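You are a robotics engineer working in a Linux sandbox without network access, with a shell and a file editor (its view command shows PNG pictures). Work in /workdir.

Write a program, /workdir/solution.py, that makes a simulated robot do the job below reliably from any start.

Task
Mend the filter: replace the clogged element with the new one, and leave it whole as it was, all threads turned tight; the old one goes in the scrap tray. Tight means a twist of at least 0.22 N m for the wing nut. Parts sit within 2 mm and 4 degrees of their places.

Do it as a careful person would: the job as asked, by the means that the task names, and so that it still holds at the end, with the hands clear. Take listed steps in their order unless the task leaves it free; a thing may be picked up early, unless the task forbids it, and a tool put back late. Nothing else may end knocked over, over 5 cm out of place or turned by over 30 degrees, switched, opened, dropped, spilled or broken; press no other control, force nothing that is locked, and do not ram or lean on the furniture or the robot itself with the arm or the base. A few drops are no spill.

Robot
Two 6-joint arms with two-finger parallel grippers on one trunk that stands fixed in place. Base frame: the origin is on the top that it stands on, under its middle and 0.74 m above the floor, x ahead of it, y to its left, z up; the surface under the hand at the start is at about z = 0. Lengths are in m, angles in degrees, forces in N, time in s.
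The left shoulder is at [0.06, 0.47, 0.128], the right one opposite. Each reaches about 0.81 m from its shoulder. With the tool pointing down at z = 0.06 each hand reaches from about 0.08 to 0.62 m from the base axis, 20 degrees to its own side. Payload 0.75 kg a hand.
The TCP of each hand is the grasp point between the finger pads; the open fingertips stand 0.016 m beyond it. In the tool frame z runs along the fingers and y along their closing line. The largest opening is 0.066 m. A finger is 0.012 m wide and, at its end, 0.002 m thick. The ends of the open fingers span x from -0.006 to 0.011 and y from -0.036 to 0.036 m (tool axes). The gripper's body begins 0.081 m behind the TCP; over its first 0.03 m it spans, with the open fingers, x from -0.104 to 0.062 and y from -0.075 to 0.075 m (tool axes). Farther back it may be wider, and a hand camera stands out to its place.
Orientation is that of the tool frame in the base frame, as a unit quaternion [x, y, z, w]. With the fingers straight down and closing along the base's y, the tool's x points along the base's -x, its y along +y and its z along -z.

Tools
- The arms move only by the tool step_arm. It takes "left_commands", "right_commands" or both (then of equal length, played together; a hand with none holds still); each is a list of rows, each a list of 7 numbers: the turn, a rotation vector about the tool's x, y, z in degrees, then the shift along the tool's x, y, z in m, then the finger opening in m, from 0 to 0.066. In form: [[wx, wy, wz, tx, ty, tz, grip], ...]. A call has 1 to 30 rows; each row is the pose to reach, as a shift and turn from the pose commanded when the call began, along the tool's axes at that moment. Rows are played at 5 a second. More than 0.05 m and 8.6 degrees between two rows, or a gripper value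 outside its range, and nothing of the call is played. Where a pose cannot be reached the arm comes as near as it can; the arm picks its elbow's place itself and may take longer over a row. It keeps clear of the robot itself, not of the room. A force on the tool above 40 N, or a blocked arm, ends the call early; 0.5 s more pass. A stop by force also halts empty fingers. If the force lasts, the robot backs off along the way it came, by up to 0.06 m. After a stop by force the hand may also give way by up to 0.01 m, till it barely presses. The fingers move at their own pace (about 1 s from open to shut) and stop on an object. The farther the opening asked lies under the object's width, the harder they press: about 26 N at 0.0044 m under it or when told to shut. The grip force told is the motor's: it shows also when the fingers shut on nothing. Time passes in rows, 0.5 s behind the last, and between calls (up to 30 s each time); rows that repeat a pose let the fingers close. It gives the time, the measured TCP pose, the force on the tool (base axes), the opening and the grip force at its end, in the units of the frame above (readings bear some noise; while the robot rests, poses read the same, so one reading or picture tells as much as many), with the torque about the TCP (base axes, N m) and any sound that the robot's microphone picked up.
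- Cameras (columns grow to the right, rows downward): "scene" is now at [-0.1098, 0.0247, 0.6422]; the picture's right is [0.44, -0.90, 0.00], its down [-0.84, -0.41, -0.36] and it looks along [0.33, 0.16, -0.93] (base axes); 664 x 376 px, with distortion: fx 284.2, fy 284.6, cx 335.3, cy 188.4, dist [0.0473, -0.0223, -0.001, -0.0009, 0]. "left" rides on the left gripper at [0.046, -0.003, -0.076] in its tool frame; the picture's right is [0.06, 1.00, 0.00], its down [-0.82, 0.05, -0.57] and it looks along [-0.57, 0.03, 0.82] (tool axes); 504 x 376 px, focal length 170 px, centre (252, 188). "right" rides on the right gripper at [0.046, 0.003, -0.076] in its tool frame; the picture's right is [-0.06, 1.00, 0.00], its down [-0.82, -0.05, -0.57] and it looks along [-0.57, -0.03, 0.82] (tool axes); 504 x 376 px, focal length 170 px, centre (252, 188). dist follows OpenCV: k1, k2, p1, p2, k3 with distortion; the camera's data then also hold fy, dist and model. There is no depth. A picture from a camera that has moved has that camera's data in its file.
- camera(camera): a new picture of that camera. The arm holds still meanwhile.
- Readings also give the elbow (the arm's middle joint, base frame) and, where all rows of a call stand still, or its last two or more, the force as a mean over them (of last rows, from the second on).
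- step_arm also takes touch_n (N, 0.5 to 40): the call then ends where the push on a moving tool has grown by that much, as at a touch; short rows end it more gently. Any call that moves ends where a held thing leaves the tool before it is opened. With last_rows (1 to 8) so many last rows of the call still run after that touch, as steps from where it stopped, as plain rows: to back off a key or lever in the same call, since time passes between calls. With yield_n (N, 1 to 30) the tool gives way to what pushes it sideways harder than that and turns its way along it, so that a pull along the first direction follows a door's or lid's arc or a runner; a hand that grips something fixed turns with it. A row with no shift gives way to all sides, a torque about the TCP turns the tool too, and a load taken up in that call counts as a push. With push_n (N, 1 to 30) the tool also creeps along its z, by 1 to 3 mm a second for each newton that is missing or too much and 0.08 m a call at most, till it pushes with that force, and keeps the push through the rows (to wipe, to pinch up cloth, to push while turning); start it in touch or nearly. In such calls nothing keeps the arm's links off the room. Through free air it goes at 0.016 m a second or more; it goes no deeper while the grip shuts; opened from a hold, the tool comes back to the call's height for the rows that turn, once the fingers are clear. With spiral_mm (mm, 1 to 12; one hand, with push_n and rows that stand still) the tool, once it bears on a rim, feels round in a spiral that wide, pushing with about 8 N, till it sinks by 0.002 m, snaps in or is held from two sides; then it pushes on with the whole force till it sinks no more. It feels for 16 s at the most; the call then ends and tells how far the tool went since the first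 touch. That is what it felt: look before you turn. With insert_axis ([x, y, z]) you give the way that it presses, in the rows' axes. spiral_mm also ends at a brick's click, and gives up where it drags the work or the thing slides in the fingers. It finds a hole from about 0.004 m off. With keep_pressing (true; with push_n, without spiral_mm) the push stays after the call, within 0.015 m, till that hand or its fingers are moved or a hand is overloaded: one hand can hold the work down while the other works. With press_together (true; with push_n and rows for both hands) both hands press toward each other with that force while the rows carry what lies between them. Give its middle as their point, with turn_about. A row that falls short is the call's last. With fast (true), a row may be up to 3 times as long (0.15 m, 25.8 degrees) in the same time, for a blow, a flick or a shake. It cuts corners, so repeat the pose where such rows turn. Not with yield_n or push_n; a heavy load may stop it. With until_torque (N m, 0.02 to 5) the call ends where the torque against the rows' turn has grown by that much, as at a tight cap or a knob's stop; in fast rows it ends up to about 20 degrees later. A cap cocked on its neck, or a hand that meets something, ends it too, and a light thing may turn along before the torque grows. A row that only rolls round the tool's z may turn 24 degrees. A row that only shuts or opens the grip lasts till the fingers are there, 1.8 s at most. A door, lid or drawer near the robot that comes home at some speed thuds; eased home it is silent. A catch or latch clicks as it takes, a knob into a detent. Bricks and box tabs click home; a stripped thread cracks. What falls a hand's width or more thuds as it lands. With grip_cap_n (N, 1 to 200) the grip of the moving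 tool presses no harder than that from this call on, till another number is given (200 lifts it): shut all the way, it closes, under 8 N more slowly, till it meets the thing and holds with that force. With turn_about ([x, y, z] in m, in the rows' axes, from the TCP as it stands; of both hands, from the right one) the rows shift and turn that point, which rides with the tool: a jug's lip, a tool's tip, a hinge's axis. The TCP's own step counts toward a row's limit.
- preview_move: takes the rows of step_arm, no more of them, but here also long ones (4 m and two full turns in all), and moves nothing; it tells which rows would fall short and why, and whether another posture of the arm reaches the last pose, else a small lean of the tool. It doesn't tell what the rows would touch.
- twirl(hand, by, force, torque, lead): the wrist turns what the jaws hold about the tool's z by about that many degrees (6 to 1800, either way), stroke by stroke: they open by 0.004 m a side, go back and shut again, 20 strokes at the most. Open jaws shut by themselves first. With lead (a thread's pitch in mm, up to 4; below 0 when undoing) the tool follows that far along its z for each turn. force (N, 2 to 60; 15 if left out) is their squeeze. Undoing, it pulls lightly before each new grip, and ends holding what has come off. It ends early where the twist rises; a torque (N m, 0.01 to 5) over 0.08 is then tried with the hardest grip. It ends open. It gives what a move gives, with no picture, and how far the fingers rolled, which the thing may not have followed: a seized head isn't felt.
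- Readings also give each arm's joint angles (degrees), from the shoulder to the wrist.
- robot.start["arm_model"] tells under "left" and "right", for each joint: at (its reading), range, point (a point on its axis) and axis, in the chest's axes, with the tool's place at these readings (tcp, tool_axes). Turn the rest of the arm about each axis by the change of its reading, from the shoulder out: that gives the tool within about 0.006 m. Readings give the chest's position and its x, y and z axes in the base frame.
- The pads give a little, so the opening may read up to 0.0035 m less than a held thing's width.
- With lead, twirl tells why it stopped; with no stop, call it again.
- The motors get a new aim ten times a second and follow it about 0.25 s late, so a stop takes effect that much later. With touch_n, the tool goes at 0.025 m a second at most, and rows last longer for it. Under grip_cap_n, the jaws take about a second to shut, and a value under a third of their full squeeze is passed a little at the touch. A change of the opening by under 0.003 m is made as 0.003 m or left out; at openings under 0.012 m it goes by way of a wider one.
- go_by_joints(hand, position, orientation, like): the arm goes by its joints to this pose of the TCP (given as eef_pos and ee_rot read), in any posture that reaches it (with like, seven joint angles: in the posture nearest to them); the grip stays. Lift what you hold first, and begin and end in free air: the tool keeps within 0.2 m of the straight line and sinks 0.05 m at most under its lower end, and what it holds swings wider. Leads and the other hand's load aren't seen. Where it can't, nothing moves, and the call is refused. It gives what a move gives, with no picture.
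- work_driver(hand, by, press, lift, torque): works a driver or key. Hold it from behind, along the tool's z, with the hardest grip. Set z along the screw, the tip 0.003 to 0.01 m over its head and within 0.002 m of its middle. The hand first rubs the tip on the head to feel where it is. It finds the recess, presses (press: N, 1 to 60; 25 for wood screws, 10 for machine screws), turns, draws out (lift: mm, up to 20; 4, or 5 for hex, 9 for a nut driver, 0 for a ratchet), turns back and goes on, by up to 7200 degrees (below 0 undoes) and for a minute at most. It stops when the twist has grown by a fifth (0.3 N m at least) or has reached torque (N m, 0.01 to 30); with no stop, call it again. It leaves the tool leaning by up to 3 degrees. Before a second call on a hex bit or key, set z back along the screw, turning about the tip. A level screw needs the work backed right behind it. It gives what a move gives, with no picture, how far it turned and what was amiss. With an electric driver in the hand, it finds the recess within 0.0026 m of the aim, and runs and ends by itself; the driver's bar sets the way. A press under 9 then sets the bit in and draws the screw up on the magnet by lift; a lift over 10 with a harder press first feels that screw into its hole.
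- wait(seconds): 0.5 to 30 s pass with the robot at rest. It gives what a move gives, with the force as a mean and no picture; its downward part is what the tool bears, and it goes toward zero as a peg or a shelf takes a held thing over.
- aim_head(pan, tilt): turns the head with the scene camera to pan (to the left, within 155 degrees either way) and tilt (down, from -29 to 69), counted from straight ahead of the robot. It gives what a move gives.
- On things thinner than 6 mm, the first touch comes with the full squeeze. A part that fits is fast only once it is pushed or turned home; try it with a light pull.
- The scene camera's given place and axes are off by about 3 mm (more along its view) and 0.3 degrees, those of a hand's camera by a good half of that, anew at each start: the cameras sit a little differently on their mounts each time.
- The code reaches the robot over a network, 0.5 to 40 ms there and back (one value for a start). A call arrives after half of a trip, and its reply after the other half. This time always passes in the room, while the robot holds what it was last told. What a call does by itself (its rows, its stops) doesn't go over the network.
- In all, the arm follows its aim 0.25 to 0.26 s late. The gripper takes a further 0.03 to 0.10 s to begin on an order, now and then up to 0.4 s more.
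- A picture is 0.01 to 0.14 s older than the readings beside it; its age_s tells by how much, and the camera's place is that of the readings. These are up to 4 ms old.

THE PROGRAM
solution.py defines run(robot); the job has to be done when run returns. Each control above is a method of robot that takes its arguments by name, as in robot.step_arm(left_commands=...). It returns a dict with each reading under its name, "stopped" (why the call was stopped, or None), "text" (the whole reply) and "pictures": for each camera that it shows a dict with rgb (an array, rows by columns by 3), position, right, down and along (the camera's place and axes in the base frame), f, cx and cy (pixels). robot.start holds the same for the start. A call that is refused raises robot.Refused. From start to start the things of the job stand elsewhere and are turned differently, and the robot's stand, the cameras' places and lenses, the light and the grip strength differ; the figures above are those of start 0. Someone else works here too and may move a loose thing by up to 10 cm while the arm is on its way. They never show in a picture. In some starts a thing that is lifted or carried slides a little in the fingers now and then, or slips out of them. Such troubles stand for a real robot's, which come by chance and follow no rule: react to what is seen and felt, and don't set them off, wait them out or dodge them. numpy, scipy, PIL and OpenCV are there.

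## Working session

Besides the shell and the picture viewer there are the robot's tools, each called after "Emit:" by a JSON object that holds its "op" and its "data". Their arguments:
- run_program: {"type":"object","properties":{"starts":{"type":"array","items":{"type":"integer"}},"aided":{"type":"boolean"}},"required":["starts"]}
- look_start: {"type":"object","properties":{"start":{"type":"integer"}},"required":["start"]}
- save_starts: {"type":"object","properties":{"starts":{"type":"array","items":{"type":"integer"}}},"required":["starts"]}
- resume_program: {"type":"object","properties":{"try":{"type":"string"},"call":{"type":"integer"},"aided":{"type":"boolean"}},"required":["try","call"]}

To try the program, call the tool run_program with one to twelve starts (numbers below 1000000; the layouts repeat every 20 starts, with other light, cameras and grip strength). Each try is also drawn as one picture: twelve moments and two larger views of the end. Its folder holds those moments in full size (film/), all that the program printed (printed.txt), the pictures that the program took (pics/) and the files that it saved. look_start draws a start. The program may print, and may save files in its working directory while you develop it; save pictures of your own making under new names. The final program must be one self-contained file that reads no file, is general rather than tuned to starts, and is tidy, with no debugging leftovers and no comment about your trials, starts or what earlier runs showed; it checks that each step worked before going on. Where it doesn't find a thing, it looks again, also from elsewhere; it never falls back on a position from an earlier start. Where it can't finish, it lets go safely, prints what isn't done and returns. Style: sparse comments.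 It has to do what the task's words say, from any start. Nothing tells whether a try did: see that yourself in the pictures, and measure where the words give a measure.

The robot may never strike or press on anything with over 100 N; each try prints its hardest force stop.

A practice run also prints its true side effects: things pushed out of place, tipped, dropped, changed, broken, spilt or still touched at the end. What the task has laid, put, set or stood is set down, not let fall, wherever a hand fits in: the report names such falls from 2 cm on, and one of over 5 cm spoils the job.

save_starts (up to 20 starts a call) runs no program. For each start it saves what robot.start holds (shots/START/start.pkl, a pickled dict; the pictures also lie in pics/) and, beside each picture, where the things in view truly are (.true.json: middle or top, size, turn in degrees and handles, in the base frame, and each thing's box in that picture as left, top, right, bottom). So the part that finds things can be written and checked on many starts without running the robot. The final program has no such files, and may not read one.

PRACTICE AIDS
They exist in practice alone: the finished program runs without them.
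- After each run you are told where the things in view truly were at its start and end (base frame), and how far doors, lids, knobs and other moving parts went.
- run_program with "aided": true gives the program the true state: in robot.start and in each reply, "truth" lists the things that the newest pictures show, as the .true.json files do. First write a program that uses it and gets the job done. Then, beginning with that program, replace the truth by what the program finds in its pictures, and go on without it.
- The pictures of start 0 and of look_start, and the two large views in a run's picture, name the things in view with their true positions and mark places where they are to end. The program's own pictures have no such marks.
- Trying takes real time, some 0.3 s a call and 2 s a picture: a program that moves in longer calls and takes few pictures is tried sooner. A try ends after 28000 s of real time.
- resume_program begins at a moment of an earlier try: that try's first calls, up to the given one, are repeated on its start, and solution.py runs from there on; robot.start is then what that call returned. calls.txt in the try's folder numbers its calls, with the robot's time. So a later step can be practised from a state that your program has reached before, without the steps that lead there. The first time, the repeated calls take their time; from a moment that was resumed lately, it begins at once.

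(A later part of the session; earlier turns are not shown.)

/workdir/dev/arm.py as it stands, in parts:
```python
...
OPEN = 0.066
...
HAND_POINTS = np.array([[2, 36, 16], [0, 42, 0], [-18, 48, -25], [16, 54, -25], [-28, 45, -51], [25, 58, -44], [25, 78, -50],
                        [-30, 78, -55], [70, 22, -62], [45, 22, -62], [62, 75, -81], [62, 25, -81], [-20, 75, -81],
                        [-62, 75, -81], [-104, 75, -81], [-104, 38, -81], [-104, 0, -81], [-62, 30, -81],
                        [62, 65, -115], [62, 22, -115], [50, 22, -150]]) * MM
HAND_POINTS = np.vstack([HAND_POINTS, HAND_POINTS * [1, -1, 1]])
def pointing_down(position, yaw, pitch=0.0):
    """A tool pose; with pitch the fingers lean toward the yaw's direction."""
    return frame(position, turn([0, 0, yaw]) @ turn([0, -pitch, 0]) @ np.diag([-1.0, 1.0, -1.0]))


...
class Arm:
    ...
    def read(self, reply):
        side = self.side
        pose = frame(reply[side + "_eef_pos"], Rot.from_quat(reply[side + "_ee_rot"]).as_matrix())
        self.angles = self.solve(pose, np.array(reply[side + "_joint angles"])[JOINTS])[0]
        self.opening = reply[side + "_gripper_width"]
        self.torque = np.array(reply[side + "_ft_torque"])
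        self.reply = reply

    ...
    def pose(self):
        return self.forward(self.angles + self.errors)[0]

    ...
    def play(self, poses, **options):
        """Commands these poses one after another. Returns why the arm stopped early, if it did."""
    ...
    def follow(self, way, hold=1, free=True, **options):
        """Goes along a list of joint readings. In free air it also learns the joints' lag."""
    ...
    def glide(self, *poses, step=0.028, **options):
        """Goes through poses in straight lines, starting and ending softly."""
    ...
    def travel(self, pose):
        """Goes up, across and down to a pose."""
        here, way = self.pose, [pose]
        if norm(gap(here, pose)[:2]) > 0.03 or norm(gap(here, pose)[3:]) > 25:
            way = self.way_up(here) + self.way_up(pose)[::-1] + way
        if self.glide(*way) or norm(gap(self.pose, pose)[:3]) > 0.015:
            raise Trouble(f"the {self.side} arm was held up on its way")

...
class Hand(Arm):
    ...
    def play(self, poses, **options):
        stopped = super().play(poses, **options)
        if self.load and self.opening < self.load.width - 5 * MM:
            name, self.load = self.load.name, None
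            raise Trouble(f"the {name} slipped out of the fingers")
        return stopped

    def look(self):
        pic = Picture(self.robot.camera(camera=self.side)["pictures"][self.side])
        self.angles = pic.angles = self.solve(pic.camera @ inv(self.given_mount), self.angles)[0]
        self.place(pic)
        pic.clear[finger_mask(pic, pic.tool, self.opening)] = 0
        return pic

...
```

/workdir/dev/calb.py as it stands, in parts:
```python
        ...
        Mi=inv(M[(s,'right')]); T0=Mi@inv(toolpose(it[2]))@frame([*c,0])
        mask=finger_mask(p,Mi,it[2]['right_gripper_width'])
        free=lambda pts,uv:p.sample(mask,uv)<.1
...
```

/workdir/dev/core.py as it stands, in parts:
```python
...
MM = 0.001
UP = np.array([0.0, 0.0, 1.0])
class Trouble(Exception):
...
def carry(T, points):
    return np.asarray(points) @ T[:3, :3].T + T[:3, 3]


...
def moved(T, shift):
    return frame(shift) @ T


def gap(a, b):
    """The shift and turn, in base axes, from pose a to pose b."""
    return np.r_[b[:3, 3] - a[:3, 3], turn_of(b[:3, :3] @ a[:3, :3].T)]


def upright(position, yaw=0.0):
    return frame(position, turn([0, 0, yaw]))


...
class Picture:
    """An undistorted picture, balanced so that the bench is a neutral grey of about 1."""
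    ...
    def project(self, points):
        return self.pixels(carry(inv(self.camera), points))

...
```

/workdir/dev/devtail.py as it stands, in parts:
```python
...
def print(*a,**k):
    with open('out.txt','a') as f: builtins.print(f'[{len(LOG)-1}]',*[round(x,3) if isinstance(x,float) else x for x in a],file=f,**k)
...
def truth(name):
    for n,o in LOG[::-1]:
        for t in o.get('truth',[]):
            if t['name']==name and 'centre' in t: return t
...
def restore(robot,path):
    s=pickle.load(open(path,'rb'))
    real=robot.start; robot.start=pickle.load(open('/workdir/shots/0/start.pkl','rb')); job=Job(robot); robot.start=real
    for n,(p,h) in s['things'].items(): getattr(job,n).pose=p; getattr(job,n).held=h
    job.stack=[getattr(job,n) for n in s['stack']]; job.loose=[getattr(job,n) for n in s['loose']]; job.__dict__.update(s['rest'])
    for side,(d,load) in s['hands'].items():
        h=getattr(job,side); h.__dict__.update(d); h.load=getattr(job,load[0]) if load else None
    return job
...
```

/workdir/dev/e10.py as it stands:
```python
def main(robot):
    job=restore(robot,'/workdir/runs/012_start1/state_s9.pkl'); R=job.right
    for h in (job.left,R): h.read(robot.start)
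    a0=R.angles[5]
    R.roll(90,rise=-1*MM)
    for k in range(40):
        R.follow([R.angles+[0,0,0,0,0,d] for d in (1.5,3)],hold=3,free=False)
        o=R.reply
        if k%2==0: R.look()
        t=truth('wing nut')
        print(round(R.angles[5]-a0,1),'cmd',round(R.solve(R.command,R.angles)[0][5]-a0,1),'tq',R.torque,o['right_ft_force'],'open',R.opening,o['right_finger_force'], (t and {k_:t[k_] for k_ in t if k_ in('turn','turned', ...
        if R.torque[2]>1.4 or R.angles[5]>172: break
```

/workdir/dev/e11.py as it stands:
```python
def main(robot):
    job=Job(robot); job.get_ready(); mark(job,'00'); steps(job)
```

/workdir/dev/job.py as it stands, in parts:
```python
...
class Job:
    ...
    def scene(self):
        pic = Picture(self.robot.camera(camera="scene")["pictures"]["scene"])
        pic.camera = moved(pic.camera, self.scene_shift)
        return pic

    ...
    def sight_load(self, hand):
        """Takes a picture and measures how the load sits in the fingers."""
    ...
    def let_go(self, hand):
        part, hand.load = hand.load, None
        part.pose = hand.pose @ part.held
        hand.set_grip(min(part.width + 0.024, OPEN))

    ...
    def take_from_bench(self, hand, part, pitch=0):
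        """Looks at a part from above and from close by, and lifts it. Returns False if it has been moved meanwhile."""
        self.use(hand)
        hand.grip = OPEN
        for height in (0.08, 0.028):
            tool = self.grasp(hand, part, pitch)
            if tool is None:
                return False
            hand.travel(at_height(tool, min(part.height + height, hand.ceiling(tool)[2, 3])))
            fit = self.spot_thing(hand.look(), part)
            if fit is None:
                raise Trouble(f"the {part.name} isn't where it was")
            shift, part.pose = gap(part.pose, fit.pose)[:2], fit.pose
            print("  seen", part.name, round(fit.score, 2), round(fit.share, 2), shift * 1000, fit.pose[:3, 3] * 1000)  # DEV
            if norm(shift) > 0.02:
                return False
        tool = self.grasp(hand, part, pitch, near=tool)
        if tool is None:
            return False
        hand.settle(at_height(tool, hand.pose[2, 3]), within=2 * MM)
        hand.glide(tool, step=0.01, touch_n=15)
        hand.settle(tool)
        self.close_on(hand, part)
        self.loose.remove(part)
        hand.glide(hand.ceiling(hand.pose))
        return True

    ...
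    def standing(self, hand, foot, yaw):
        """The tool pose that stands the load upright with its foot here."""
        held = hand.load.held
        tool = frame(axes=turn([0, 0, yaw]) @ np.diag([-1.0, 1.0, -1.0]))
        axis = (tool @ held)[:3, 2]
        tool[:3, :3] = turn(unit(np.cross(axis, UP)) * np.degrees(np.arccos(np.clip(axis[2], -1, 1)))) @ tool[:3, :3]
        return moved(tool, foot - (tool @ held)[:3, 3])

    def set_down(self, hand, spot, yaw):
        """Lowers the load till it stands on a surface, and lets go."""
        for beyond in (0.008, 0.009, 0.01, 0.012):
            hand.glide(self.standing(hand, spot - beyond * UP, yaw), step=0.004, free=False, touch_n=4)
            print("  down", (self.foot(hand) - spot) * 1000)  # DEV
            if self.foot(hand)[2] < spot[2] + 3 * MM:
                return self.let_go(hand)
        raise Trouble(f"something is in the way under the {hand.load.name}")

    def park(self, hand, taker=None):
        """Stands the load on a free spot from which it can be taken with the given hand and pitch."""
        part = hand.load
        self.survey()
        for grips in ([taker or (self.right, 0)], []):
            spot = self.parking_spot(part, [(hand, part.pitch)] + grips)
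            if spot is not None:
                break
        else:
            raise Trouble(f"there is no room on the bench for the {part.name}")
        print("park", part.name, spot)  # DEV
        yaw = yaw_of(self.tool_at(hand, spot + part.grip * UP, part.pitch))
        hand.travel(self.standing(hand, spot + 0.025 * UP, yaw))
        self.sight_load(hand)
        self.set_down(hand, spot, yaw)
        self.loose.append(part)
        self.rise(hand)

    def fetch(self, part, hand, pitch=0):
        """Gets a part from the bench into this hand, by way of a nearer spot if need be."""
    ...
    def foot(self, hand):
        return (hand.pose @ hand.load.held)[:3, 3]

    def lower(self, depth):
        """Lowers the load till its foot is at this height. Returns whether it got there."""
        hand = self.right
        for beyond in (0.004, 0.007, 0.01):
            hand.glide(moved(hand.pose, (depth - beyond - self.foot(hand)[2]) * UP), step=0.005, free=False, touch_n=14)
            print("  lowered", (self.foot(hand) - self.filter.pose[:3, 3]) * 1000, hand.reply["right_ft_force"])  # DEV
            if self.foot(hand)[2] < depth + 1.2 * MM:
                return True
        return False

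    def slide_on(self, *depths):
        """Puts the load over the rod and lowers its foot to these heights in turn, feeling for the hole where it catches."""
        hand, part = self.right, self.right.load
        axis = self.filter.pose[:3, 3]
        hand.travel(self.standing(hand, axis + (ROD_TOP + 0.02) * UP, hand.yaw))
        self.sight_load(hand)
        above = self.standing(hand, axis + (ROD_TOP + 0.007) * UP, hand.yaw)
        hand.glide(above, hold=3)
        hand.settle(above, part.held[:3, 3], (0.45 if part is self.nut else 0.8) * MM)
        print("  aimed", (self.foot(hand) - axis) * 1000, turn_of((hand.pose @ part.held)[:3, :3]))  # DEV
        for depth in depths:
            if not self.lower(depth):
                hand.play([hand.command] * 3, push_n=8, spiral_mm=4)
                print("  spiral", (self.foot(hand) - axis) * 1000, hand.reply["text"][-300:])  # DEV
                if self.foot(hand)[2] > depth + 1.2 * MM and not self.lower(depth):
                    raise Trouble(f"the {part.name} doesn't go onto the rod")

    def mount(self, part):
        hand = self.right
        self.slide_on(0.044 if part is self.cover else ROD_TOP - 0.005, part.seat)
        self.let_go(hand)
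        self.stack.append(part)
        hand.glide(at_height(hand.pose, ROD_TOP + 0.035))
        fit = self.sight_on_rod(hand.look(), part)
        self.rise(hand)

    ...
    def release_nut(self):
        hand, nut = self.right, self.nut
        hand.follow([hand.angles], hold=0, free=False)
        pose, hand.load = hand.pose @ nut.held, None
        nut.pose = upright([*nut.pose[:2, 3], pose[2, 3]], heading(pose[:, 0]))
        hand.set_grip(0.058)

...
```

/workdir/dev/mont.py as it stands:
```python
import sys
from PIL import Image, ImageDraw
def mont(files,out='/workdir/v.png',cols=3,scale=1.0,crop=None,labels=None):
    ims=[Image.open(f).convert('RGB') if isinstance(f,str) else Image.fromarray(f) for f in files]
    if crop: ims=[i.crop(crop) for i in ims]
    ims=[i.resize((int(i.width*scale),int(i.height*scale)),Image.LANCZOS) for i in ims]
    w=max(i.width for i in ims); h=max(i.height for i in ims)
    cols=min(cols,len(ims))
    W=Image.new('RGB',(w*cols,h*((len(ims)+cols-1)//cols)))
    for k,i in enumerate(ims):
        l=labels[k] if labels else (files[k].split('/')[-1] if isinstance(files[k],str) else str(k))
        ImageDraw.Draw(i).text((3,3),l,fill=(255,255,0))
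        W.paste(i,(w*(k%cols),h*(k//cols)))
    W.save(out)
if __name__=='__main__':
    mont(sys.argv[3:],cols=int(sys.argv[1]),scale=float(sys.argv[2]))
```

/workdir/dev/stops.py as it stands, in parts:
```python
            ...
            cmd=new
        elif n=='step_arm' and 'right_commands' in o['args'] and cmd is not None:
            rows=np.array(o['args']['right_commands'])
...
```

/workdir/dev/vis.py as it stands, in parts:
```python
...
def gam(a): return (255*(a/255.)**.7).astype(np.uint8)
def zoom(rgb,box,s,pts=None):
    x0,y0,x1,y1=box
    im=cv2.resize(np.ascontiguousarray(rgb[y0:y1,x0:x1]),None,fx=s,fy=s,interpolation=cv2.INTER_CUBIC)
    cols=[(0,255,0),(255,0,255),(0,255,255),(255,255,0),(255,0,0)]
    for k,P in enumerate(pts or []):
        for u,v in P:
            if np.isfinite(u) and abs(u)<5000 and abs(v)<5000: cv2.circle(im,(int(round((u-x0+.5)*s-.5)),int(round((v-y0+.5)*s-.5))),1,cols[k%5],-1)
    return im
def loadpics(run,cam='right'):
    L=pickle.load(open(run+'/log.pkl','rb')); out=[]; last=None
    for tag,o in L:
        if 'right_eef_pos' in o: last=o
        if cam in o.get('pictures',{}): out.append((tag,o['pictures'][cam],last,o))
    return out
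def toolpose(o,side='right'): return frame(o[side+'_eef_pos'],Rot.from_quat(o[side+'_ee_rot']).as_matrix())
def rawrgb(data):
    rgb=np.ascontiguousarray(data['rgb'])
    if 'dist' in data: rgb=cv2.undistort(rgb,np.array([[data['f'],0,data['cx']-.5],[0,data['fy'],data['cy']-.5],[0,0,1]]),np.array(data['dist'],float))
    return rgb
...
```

Emit:
{"op": "run_program", "data": {"starts": [3,13], "aided": true}}

```text
start 3: the program ran to its end; ended at 182 s after 112 calls; force stops 0; side effects: none; picture: runs/014_start3/film.png
truly, at the start (base frame, m): new element middle [0.404, 0.043, 0.028], turned 153.0 degrees; filter cover middle [0.36, -0.12, 0.067], turned -90.0 degrees; wing nut middle [0.36, -0.12, 0.116], turned -90.0 degrees; scrap tray top [0.218, 0.115, 0.004], turned -50.0 degrees; scrap tray middle [0.218, 0.115, 0.015], turned -50.0 degrees; gauging probe middle [0.27, 0.37, 0.066], turned -90.0 degrees; filter leaflet middle [0.586, -0.069, 0.133], turned -90.0 degrees; probe slide middle [0.409, 0.432, 0.079], slid to 0.0 (shut 0.0, open 0.042); swing arm middle [0.423, 0.447, 0.08], turned to 80.0 degrees (shut 0.0, open 80.0)
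truly, at the end (base frame, m): new element middle [0.404, 0.043, 0.028], turned 153.0 degrees; element collar middle [0.36, -0.12, 0.095], turned -91.0 degrees; filter cover middle [0.219, -0.18, 0.039], turned -90.0 degrees; wing nut middle [0.32, -0.26, 0.01], turned 132.0 degrees; clogged element middle [0.36, -0.12, 0.062], turned -92.0 degrees; scrap tray top [0.218, 0.115, 0.004], turned -50.0 degrees; gauging probe middle [0.27, 0.37, 0.066], turned -90.0 degrees; filter leaflet middle [0.586, -0.069, 0.133], turned -90.0 degrees; probe slide middle [0.409, 0.432, 0.079], slid to 0.0 (shut 0.0, open 0.042); swing arm middle [0.423, 0.447, 0.08], turned to 80.0 degrees (shut 0.0, open 80.0); scrap tray middle [0.218, 0.115, 0.015], turned -50.0 degrees; copper test workpiece middle [0.36, 0.73, 0.008], turned -90.0 degrees; probe leaflet middle [0.619, 0.54, 0.133], turned -90.0 degrees
truly, parts that move: probe slide slides from 0 (shut) to 42 (open) mm: 0 at the start, 0 to 0 on the way, 0 at the end; swing arm turns from 0 (shut) to 80 (open) degrees: 80 at the start, 80 to 80 on the way, 80 at the end

start 13: the program ran to its end; ended at 233 s after 140 calls; force stops 0; side effects: clogged element is still touched; picture: runs/014_start13/film.png
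truly, at the start (base frame, m): new element middle [0.235, 0.067, 0.028], turned 117.0 degrees; filter cover middle [0.31, -0.07, 0.067], turned -90.0 degrees; wing nut middle [0.31, -0.07, 0.116], turned -90.0 degrees; scrap tray top [0.249, 0.207, 0.004], turned -104.0 degrees; scrap tray middle [0.249, 0.207, 0.015], turned -104.0 degrees; gauging probe middle [0.22, 0.42, 0.066], turned -90.0 degrees; filter leaflet middle [0.517, -0.103, 0.133], turned -81.0 degrees; probe slide middle [0.359, 0.482, 0.079], slid to 0.0 (shut 0.0, open 0.042); swing arm middle [0.373, 0.497, 0.08], turned to 80.0 degrees (shut 0.0, open 80.0)
truly, at the end (base frame, m): new element middle [0.235, 0.067, 0.028], turned 117.0 degrees; element collar middle [0.172, -0.009, 0.005], turned -90.0 degrees; filter cover middle [0.17, -0.131, 0.039], turned -90.0 degrees; wing nut middle [0.31, -0.209, 0.01], turned 9.0 degrees; clogged element middle [0.25, 0.207, 0.067], turned -71.0 degrees; scrap tray top [0.249, 0.207, 0.004], turned -104.0 degrees; scrap tray middle [0.249, 0.207, 0.015], turned -104.0 degrees; gauging probe middle [0.22, 0.42, 0.066], turned -90.0 degrees; probe slide middle [0.359, 0.482, 0.079], slid to 0.0 (shut 0.0, open 0.042); swing arm middle [0.373, 0.497, 0.08], turned to 80.0 degrees (shut 0.0, open 80.0); probe leaflet middle [0.569, 0.59, 0.133], turned -90.0 degrees; filter leaflet middle [0.517, -0.103, 0.133], turned -81.0 degrees; copper test workpiece middle [0.31, 0.78, 0.008], turned -90.0 degrees
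truly, parts that move: probe slide slides from 0 (shut) to 42 (open) mm: 0 at the start, 0 to 0 on the way, 0 at the end; swing arm turns from 0 (shut) to 80 (open) degrees: 80 at the start, 80 to 80 on the way, 80 at the end
```

```bash
cd /workdir; for r in runs/014_start3 runs/014_start13; do echo $r; grep -v "sight\|on rod wing\|closed wing\|site-pack\|\^\^\|~~" $r/out.txt | cut -c1-200; done
```

```text
runs/014_start3
[4] found filter [ 353.5  -125.04    0.  ] 0.649
[4] found scrap tray [216.4  113.49   0.  ] 0.77
[4] found new element [396.07  37.63   0.  ] 0.665
[6] mount 0.853 [ 0.56 -0.23  3.61  0.03 -0.04  0.01]
[13] calib [ 1.04  0.51 -0.4  -3.38 -0.14  3.42  6.45  2.44  0.89] 5.118
[13] calib [ 1.04  0.49 -0.38 -3.38 -0.17  3.42  6.58  2.5   0.92] 5.084
[13] calib [ 1.03  0.49 -0.38 -3.38 -0.18  3.42  6.63  2.5   0.94] 5.138
[13] == 00 22.1 35.75
[20] stroke 180 0.993 107.675 [-1.8, -1.6, -10.6] [ 0.3  -0.01 -0.16] 33.1
[28] stroke 180 1.018 108.559 [0.6, 1.0, -7.5] [ 0.29 -0.18 -0.14] 44.4
[33] stroke 180 1.153 109.697 [-2.6, -2.4, -7.8] [ 0.17 -0.17 -0.16] 52.6
[39] stroke 180 0.984 109.729 [1.6, 2.1, -10.7] [ 0.28 -0.19 -0.16] 61.0
[44] stroke 180 0.926 110.616 [1.5, 1.4, -3.7] [ 0.04 -0.18 -0.12] 69.7
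[51] stroke 180 0.839 111.46 [0.3, 3.0, -6.1] [ 0.31  0.11 -0.19] 81.2
[59] stroke 180 1.366 112.205 [-2.2, -2.6, -17.5] [ 0.3  -0.08 -0.15] 92.5
[65] stroke 180 1.52 113.736 [-2.5, -2.4, -10.7] [ 0.21 -0.04 -0.12] 102.1
[71] stroke 180 0.986 114.634 [2.4, 4.3, -11.6] [ 0.11  0.08 -0.16] 111.8
[78] stroke 180 1.522 114.531 [2.1, 1.5, -9.7] [ 0.09  0.23 -0.17] 122.1
[83] stroke 180 5.697 120.21 [5.5, 5.4, -1.4] [-0.05  0.06 -0.11] 130.5
[87] survey scrap tray (0.7579898050539865, array([-4.76, -4.07, -0.77]))
[87] survey new element (0.6775897563600733, array([-0.27,  0.05, -0.04]))
[87] park wing nut [ 0.32 -0.26  0.  ]
[89]   load wing nut 0.83 [0.78 0.07 0.22 0.11 0.14 2.44] 0.87 [-0.6   0.07 -0.51  0.51  6.    2.32]
[90]    stop: row 11 : the force on the tool changed by as much as was asked; the co
[90]   down [ 1.19 -0.62  2.69]
[93] == 01 147.2 238.207
[95]   on rod cover 0.87 0.76 [-0.54 -0.86 29.01 -0.13  0.29  0.  ]
[97]   closed cover 0.055 [-1.61  0.86 66.79]
[100] survey scrap tray (0.7777285465633087, array([-0.59, -0.34, -0.33]))
[100] survey new element (0.6650645728158489, array([-0.06, -0.03, -0.05]))
[100] survey wing nut (0.5883424506021344, array([-2.12,  1.23, -2.63]))
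[100] park cover [ 0.22 -0.18  0.  ]
[102]   load cover 0.71 [ 0.34 -0.08 -0.32 -0.06 -0.4   0.  ] 0.7 [ 0.49 -0.05 -0.41 -0.   -0.54  0.  ]
[103]    stop: row 11 : the force on the tool changed by as much as was asked; the co
[103]   down [-0.08  0.25  2.08]
[106] == 02 170.7 278.186
[108]   on rod collar 0.85 0.56 [-0.57 -1.07 89.97  0.03 -0.02  0.  ]
[110]   closed collar 0.033 [-0.55  1.05 17.56]
[112]    stop: row 5 : the held thing left the tool; the commanded pose is now the measured one
[112] Traceback (most recent call last):
  File "solution.py", line 1305, in run
    try: main(Spy(robot))
  File "solution.py", line 1316, in main
    job=Job(robot); job.get_ready(); mark(job,'00'); steps(job)
  File "solution.py", line 1310, in steps
    while job.step():
  File "solution.py", line 1247, in step
    self.take_from_rod(part)
  File "solution.py", line 1023, in take_from_rod
    hand.glide(hand.ceiling(hand.pose))
  File "solution.py", line 607, in glide
    return self.follow(way, **options)
  File "solution.py", line 576, in follow
    stopped = self.play(poses + poses[-1:] * hold, **options)
  File "solution.py", line 672, in play
    raise Trouble(f"the {name} slipped out of the fingers")
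<run_path>.Trouble: the collar slipped out of the fingers

runs/014_start13
[4] found filter [308.08 -72.44   0.  ] 0.647
[4] found scrap tray [247.46 205.52   0.  ] 0.764
[4] found new element [233.1   64.17   0.  ] 0.695
[6] mount 0.919 [-0.12  1.82  4.16  0.06 -0.12  0.06]
[13] calib [ 0.06  0.82 -0.49  0.35 -0.08 -0.21  3.02  4.33  0.2 ] 4.644
[13] calib [ 0.06  0.81 -0.47  0.33 -0.1  -0.23  3.14  4.29  0.28] 4.564
[13] calib [ 0.07  0.82 -0.48  0.33 -0.12 -0.21  3.11  4.4   0.22] 4.601
[13] == 00 22.1 35.713
[21] stroke 180 0.798 106.689 [-3.3, -3.9, -8.7] [ 0.11  0.07 -0.15] 35.4
[27] stroke 180 0.591 107.474 [-4.7, -5.4, -8.6] [ 0.13 -0.21 -0.13] 45.1
[33] stroke 180 0.871 108.385 [-1.8, -1.1, -9.1] [ 0.27 -0.28 -0.12] 54.6
[41] stroke 180 1.094 108.98 [-1.9, -3.8, -8.9] [ 0.19  0.   -0.15] 66.8
[47] stroke 180 0.891 109.773 [-1.6, -5.0, -13.2] [ 0.32  0.01 -0.15] 76.4
[53] stroke 180 1.193 110.97 [0.7, -0.1, -4.9] [ 0.29  0.02 -0.13] 86.8
[59] stroke 180 0.907 110.726 [-2.8, -4.3, -9.2] [-0.01  0.12 -0.15] 95.4
[65] stroke 180 0.697 111.416 [-0.3, -3.2, -10.4] [ 0.22 -0.16 -0.13] 105.7
[71] stroke 180 0.9 112.304 [-0.8, -2.4, -3.8] [-0.03  0.14 -0.13] 115.3
[78] stroke 180 1.69 113.079 [-0.6, 0.7, -10.8] [ 0.27  0.   -0.14] 125.7
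[84] stroke 180 4.198 117.286 [-0.3, -2.0, -3.5] [ 0.01 -0.1  -0.06] 136.2
[88] survey scrap tray (0.7642632756140822, array([ 0.1 ,  0.12, -0.43]))
[88] survey new element (0.7006764187320066, array([-0.06,  0.1 , -0.02]))
[88] park wing nut [ 0.31 -0.21  0.  ]
[90]   load wing nut 0.73 [ 0.8  -0.14  0.38 -0.04  0.13  5.45] 0.75 [-0.88 -0.16  3.91 -0.33  2.6   5.4 ]
[91]    stop: row 11 : the force on the tool changed by as much as was asked; the co
[91]   down [0.12 0.91 0.85]
[94] == 01 153.8 253.098
[96]   on rod cover 0.83 0.72 [-0.28 -0.5  28.13 -0.29  0.18  0.  ]
[98]   closed cover 0.055 [-0.2   0.33 67.21]
[101] survey scrap tray (0.7635507268228818, array([ 0.04, -0.03, -0.3 ]))
[101] survey new element (0.6986040280440761, array([0.13, 0.11, 0.  ]))
[101] survey wing nut (0.6494898610647085, array([-1.16, -1.06, -0.8 ]))
[101] park cover [ 0.17 -0.13  0.  ]
[103]   load cover 0.66 [ 0.47 -0.16 -0.07 -0.15 -0.48  0.  ] 0.67 [ 0.62 -0.17 -0.01 -0.39 -0.97  0.  ]
[104]    stop: row 11 : the force on the tool changed by as much as was asked; the co
[104]   down [-0.83  0.25  2.19]
[107] == 02 178.3 294.072
[109]   on rod collar 0.86 0.61 [-0.24 -0.62 90.22  0.02  0.    0.  ]
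[113]   closed collar 0.033 [-0.62  0.33 18.03]
[116] survey scrap tray (0.7627542904016802, array([-0.09, -0.07, -0.18]))
[116] survey new element (0.7043346637632204, array([-0.09,  0.21,  0.03]))
[116] survey wing nut (0.6469573006913617, array([-1.35, -1.14, -0.85]))
[116] survey cover (0.44411210743835483, array([-0.42, -1.65, -2.14]))
[116] park collar [ 0.17 -0.01  0.  ]
[118]   load collar 0.55 [ 0.44  0.1   0.71 -0.08  0.34 -0.  ] 0.82 [-0.33  0.05  2.62 -0.31 -1.4  -0.  ]
[119]    stop: row 3 : the force on the tool changed by as much as was asked; the com
[119]   down [-1.71 -1.01 17.42]
[120]    stop: row 9 : the force on the tool changed by as much as was asked; the com
[120]   down [-0.47  1.24 -0.79]
[123] == 03 205.1 337.241
[124] survey scrap tray (0.7611806026962363, array([-0.15, -0.06, -0.24]))
[124] survey new element (0.6882924811733183, array([-0.14, -0.05, -0.  ]))
[124] survey wing nut (0.6406028912981645, array([-1.22, -1.34, -0.86]))
[124] survey cover (0.4544419831321349, array([-0.48, -1.61, -2.18]))
[124] survey collar (0.8066842235455712, array([ 1.18, -1.3 ,  0.66]))
[126]   on rod clogged element 0.65 0.67 [-0.91 -0.61 33.11  0.15 -0.08  0.  ]
[131]   closed clogged element 0.039 [32.17 -1.18 39.14]
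[134] survey scrap tray (0.7635233164824811, array([-0.04, -0.  , -0.3 ]))
[134] survey new element (0.7045688784724214, array([ 0.07,  0.1 , -0.03]))
[134] survey wing nut (0.6489517799197985, array([-1.3 , -1.  , -0.84]))
[134] survey cover (0.42156406539389096, array([-0.34, -1.58, -2.13]))
[134] survey collar (0.8056564967422549, array([ 1.26, -1.39,  0.62]))
[136]   load clogged element 0.68 [-0.82  0.08  0.32 -0.19  0.1   0.  ] 0.65 [-3.09 -0.67  4.7   0.68  0.22 -0.  ]
[136]   tray (0.6184036819843488, 1.0, array([-3.27,  0.25, -1.96, -0.1 ,  0.17,  0.71]))
[137]    stop: row 2 : the force on the tool changed by as much as was asked; the com
[137]   down [ 1.41 -1.15 40.82]
[138]    stop: row 2 : the force on the tool changed by as much as was asked; the com
[138]   down [ 1.04 -1.41 40.62]
[139]    stop: row 3 : the force on the tool changed by as much as was asked; the com
[139]   down [ 1.07 -2.23 38.82]
[140]    stop: row 2 : the force on the tool changed by as much as was asked; the com
[140]   down [ 1.2  -3.02 34.71]
[140] Traceback (most recent call last):
  File "solution.py", line 1305, in run
    try: main(Spy(robot))
  File "solution.py", line 1316, in main
    job=Job(robot); job.get_ready(); mark(job,'00'); steps(job)
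  File "solution.py", line 1310, in steps
    while job.step():
  File "solution.py", line 1245, in step
    self.scrap(right)
  File "solution.py", line 1093, in scrap
    self.set_down(hand, spot, yaw_of(hand.pose))
  File "solution.py", line 1040, in set_down
    raise Trouble(f"something is in the way under the {hand.load.name}")
<run_path>.Trouble: something is in the way under the clogged element
```

```bash
cd /workdir && ./py - <<'E'
from vis import *
L=pickle.load(open('runs/014_start3/log.pkl','rb'))
for i in (110,111,112):
    o=L[i][1]; print(i,o['clock'],o['right_eef_pos'],o['right_gripper_width'],o['right_finger_force'],len(o['args']['right_commands']), o['text'][o['text'].index('head pan'):][:400])
print(np.array(L[112][1]['args']['right_commands'])[:,5])
E
cat runs/014_start3/printed.txt
```

```text
110 177.7 [0.3574, -0.1235, 0.1098] 0.0327 33.3 1 head pan, tilt: [0.1, 65.0]
111 179.8 [0.3571, -0.1237, 0.1487] 0.0327 32.9 8 head pan, tilt: [0.1, 65.0]
112 181.7 [0.3568, -0.1236, 0.2043] 0.0 25.7 7 head pan, tilt: [0.1, 65.0]
stopped in row 5 (right hand): the held thing left the tool; the commanded pose is now the measured one
[-0.01 -0.02 -0.03 -0.05 -0.05 -0.05 -0.05]
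```

View /workdir/runs/014_start13/film.png

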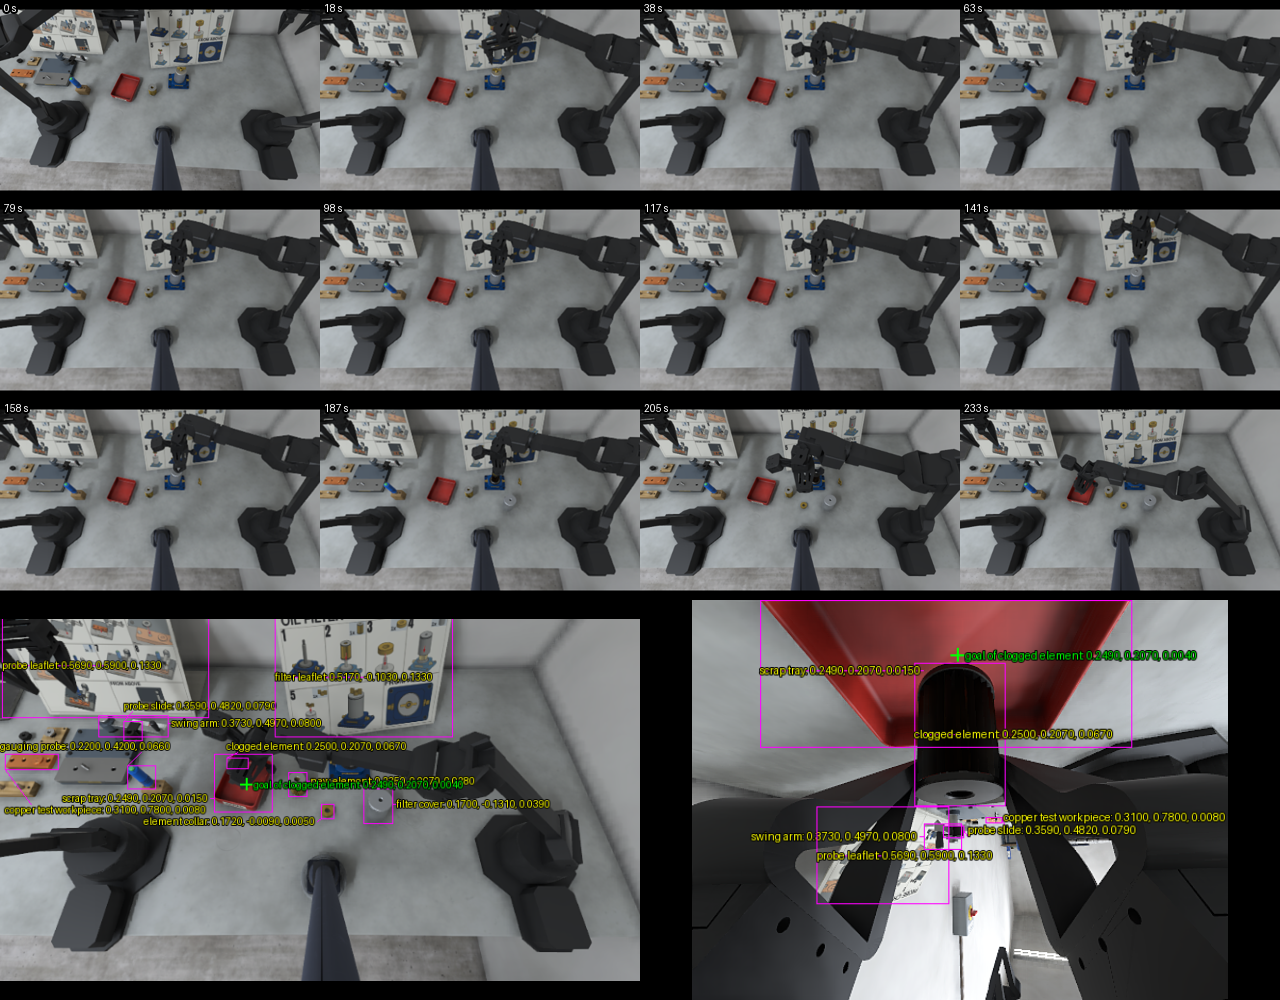

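```bash
cd /workdir && python3 - <<'E'
p='dev/job.py'; s=open(p).read()
a=s.index('    def set_down'); b=s.index('    def park(self')
s=s[:a]+'''    def lower(self, hand, tool, within):
        """Lowers the load till the tool has this pose, pressing lightly. Returns whether it got there."""
        for beyond in (0.005, 0.007, 0.01):
            hand.glide(moved(tool, -beyond * UP), step=0.005, free=False, touch_n=14)
            print("  lowered", gap(tool, hand.pose)[:3] * 1000, hand.reply["right_ft_force"])  # DEV
            if hand.pose[2, 3] < tool[2, 3] + within:
                return True
        return False

    def set_down(self, hand, spot, yaw):
        if not self.lower(hand, self.standing(hand, spot, yaw), 3.5 * MM):
            self.sight_load(hand)
            if self.foot(hand)[2] > spot[2] + 3.5 * MM:
                raise Trouble(f"something is in the way under the {hand.load.name}")
        self.let_go(hand)

'''+s[b:]
a=s.index('    def lower(self, depth)'); b=s.index('    def slide_on')
s=s[:a]+s[b:]
a=s.index('        for depth in depths:'); b=s.index('    def mount')
s=s[:a]+'''        for depth in depths:
            for attempt in range(3):
                if attempt == 1:
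                    self.sight_load(hand)
                elif attempt == 2:
                    hand.play([hand.command] * 3, push_n=8, spiral_mm=4)
                    print("  spiral", (self.foot(hand) - axis) * 1000, hand.reply["text"][-300:])  # DEV
                left = self.foot(hand)[2] - depth
                if left < 1.2 * MM or self.lower(hand, moved(hand.pose, -left * UP), 1.2 * MM):
                    break
            else:
                raise Trouble(f"the {part.name} doesn't go onto the rod")

'''+s[b:]
s=s.replace('''        part, hand.load = hand.load, None
        part.pose = hand.pose @ part.held
''','''        hand.follow([hand.angles], hold=0, free=False)
        part, hand.load = hand.load, None
        part.pose = hand.pose @ part.held
''')
open(p,'w').write(s)
open('dev/e12.py','w').write('''def main(robot):
    job=restore(robot,'/workdir/runs/014_start13/state_03.pkl'); R=job.right
    for h in (job.left,R): h.read(robot.start)
    names={'wing nut':'wing nut','cover':'filter cover','collar':'element collar','new element':'new element'}
    for part,spot in ((job.nut,(0.33,-0.33)),(job.cover,(0.22,-0.28)),(job.collar,(0.17,-0.12)),(job.new,(0.16,0.0))):
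        for k in range(4):
            job.fetch(part,R)
            z=(0.21,0.17,0.21,0.19)[k]
            R.travel(pointing_down([spot[0]+0.02*(k%2),spot[1]-0.02*(k%2),z],90))
            R.load=None; R.grip=min(OPEN,part.width+0.02)
            R.glide(pointing_down([spot[0]-0.04*(k%2),spot[1]+0.04*(k%2),z],90))
            R.grip=OPEN; R.travel(R.rest); job.scene(); t=truth(names[part.name]); print('DROP',part.name,k,t)
            part.pose=upright([*t['centre'][:2],0],t['yaw']); job.loose.append(part)
            if t['tilt']>10:
                for zz in (0.15,0.08):
                    try: R.travel(pointing_down([*t['centre'][:2],zz],90)); R.look()
                    except Trouble as e: print(e)
                break
''')
E
./mk e12
```

```text
(no output)
```

Emit:
{"op": "resume_program", "data": {"try": "014_start13", "call": 123, "aided": true}}

```text
start 13: the program ran to its end; ended at 213 s after 5 calls; force stops 0; side effects: none; picture: runs/015_start13/film.png
truly, at the start (base frame, m): new element middle [0.235, 0.067, 0.028], turned 117.0 degrees; filter cover middle [0.31, -0.07, 0.067], turned -90.0 degrees; wing nut middle [0.31, -0.07, 0.116], turned -90.0 degrees; scrap tray top [0.249, 0.207, 0.004], turned -104.0 degrees; scrap tray middle [0.249, 0.207, 0.015], turned -104.0 degrees; gauging probe middle [0.22, 0.42, 0.066], turned -90.0 degrees; filter leaflet middle [0.517, -0.103, 0.133], turned -81.0 degrees; probe slide middle [0.359, 0.482, 0.079], slid to 0.0 (shut 0.0, open 0.042); swing arm middle [0.373, 0.497, 0.08], turned to 80.0 degrees (shut 0.0, open 80.0)
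truly, at the end (base frame, m): new element middle [0.235, 0.067, 0.028], turned 117.0 degrees; element collar middle [0.172, -0.009, 0.005], turned -90.0 degrees; filter cover middle [0.17, -0.131, 0.039], turned -90.0 degrees; wing nut middle [0.219, -0.194, 0.01], turned 14.0 degrees; clogged element middle [0.31, -0.07, 0.062], turned -87.0 degrees; scrap tray top [0.249, 0.207, 0.004], turned -104.0 degrees; filter leaflet middle [0.517, -0.103, 0.133], turned -81.0 degrees; gauging probe middle [0.22, 0.42, 0.066], turned -90.0 degrees; probe slide middle [0.359, 0.482, 0.079], slid to 0.0 (shut 0.0, open 0.042); swing arm middle [0.373, 0.497, 0.08], turned to 80.0 degrees (shut 0.0, open 80.0); probe leaflet middle [0.569, 0.59, 0.133], turned -90.0 degrees; scrap tray middle [0.249, 0.207, 0.015], turned -104.0 degrees; copper test workpiece middle [0.31, 0.78, 0.008], turned -90.0 degrees
truly, parts that move: probe slide slides from 0 (shut) to 42 (open) mm: 0 at the start, 0 to 0 on the way, 0 at the end; swing arm turns from 0 (shut) to 80 (open) degrees: 80 at the start, 80 to 80 on the way, 80 at the end
```

```bash
cd /workdir && grep -v "survey\|site-pack\|\^\^\|~~" $(./last)/out.txt | cut -c1-260
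```

```text
[3]   seen wing nut 0.78 0.95 [ 1.71 -0.91] [ 312.77 -206.92   -0.67]
[5] Traceback (most recent call last):
  File "solution.py", line 1309, in run
    try: main(Spy(robot))
  File "solution.py", line 1325, in main
    job.fetch(part,R)
  File "solution.py", line 1073, in fetch
    if self.take_from_bench(hand, part, pitch):
  File "solution.py", line 983, in take_from_bench
    raise Trouble(f"the {part.name} isn't where it was")
<run_path>.Trouble: the wing nut isn't where it was
```

```bash
cd /workdir && python3 - <<'E'
p='dev/job.py'; s=open(p).read()
s=s.replace('''            if fit is None:
                raise Trouble(f"the {part.name} isn't where it was")
''','''            if fit is None and height < 0.05:
                return False
            if fit is None:
                raise Trouble(f"the {part.name} isn't where it was")
''')
open(p,'w').write(s)
E
./mk e12
```

```text
(no output)
```

Emit:
{"op": "resume_program", "data": {"try": "014_start13", "call": 123, "aided": true}}

```text
start 13: the program ran to its end; ended at 214 s after 6 calls; force stops 0; side effects: none; picture: runs/016_start13/film.png
truly, at the start (base frame, m): new element middle [0.235, 0.067, 0.028], turned 117.0 degrees; filter cover middle [0.31, -0.07, 0.067], turned -90.0 degrees; wing nut middle [0.31, -0.07, 0.116], turned -90.0 degrees; scrap tray top [0.249, 0.207, 0.004], turned -104.0 degrees; scrap tray middle [0.249, 0.207, 0.015], turned -104.0 degrees; gauging probe middle [0.22, 0.42, 0.066], turned -90.0 degrees; filter leaflet middle [0.517, -0.103, 0.133], turned -81.0 degrees; probe slide middle [0.359, 0.482, 0.079], slid to 0.0 (shut 0.0, open 0.042); swing arm middle [0.373, 0.497, 0.08], turned to 80.0 degrees (shut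 0.0, open 80.0)
truly, at the end (base frame, m): new element middle [0.235, 0.067, 0.028], turned 117.0 degrees; element collar middle [0.172, -0.009, 0.005], turned -90.0 degrees; filter cover middle [0.17, -0.131, 0.039], turned -90.0 degrees; wing nut middle [0.219, -0.194, 0.01], turned 14.0 degrees; clogged element middle [0.31, -0.07, 0.062], turned -87.0 degrees; scrap tray top [0.249, 0.207, 0.004], turned -104.0 degrees; filter leaflet middle [0.517, -0.103, 0.133], turned -81.0 degrees; gauging probe middle [0.22, 0.42, 0.066], turned -90.0 degrees; probe slide middle [0.359, 0.482, 0.079], slid to 0.0 (shut 0.0, open 0.042); swing arm middle [0.373, 0.497, 0.08], turned to 80.0 degrees (shut 0.0, open 80.0); probe leaflet middle [0.569, 0.59, 0.133], turned -90.0 degrees; scrap tray middle [0.249, 0.207, 0.015], turned -104.0 degrees; copper test workpiece middle [0.31, 0.78, 0.008], turned -90.0 degrees
truly, parts that move: probe slide slides from 0 (shut) to 42 (open) mm: 0 at the start, 0 to 0 on the way, 0 at the end; swing arm turns from 0 (shut) to 80 (open) degrees: 80 at the start, 80 to 80 on the way, 80 at the end
```

```bash
cd /workdir && grep -v "survey\|site-pack\|\^\^\|~~" $(./last)/out.txt | cut -c1-260
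```

```text
[3]   seen wing nut 0.79 0.97 [ 1.68 -0.95] [ 312.75 -206.96   -0.89]
[6] Traceback (most recent call last):
  File "solution.py", line 1311, in run
    try: main(Spy(robot))
  File "solution.py", line 1327, in main
    job.fetch(part,R)
  File "solution.py", line 1078, in fetch
    helper, lean = self.grip_for(lambda helper, lean: self.grasp(helper, part, lean))
  File "solution.py", line 936, in grip_for
    raise Trouble("neither hand can get there")
<run_path>.Trouble: neither hand can get there
```

```bash
cd /workdir && cat $(./last)/out.txt | head -12 | cut -c1-200; ./py - <<'E'
from vis import *
L=pickle.load(open('runs/016_start13/log.pkl','rb'))
ims=[o['pictures'][o['args']['camera']]['rgb'] for n,o in L if n=='camera']
W=max(i.shape[1] for i in ims)
ims=[np.pad(gam(i),((0,0),(0,W-i.shape[1]),(0,0))) for i in ims]
cv2.imwrite('v.png',np.vstack([np.hstack(ims[:2]),np.hstack(ims[2:4])])[...,::-1])
E
```

```text
[1] survey scrap tray (0.7618505963278414, array([-0.11, -0.01, -0.3 ]))
[1] survey new element (0.6956736279480684, array([-0.13,  0.18, -0.  ]))
[1] survey wing nut (0.6420592952288193, array([-1.04, -1.29, -0.86]))
[1] survey cover (0.4663501555486547, array([-0.37, -1.7 , -2.22]))
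[1] survey collar (0.8051192543595058, array([ 1.2 , -1.32,  0.65]))
[3]   seen wing nut 0.79 0.97 [ 1.68 -0.95] [ 312.75 -206.96   -0.89]
[6] survey scrap tray (0.7640989692818794, array([ 0.02,  0.06, -0.43]))
[6] survey new element (0.6960377742599323, array([0.1 , 0.14, 0.02]))
[6] survey wing nut (0.6802819997518563, array([-93.82,  14.76,   0.78]))
[6] survey cover (0.4331875522027491, array([-0.17, -1.81, -2.08]))
[6] survey collar (0.8105400081395061, array([ 1.29, -1.21,  0.65]))
[6] Traceback (most recent call last):
```

View /workdir/v.png

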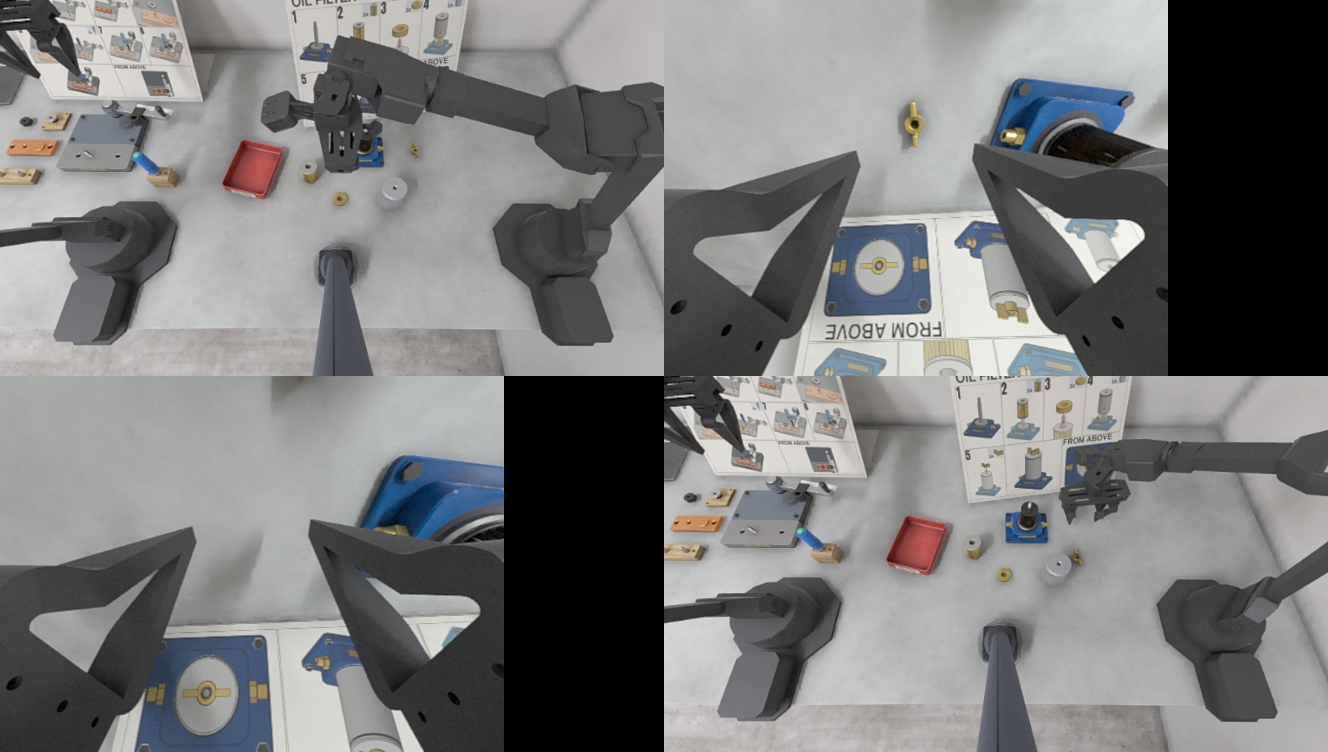

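```bash
cd /workdir && cat > dev/handshape.py <<'E'
from vis import *
tiles=[]
for run,idx in (('runs/016_start13',[1,6]),('runs/014_start13',[88,134])):
    L=pickle.load(open(run+'/log.pkl','rb'))
    for i in idx:
        o=L[i][1]; last=[x for n,x in L[:i+1] if 'right_eef_pos' in x][-1]
        pic=Picture(o['pictures']['scene']); T=toolpose(last); op=last['right_gripper_width']
        P=HAND_POINTS.copy(); uv=pic.project(carry(T,P)); c=pic.project(carry(T,[[0,0,-0.06]]))[0].astype(int)
        box=(max(c[0]-85,0),max(c[1]-80,0),max(c[0]-85,0)+170,max(c[1]-80,0)+150)
        rgb=rawrgb(pic.data); rgb=(255*(rgb/255.)**.5).astype(np.uint8)
        tiles.append(zoom(rgb,box,4,[uv[P[:,2]>-0.056],uv[(P[:,2]<-0.056)&(P[:,2]>-0.08)],uv[(P[:,2]<-0.08)&(P[:,2]>-0.1)],uv[P[:,2]<-0.1]]))
cv2.imwrite('v.png',np.vstack([np.hstack(tiles[:2]),np.hstack(tiles[2:])])[...,::-1])
E
./py dev/handshape.py
```

```text
(no output)
```

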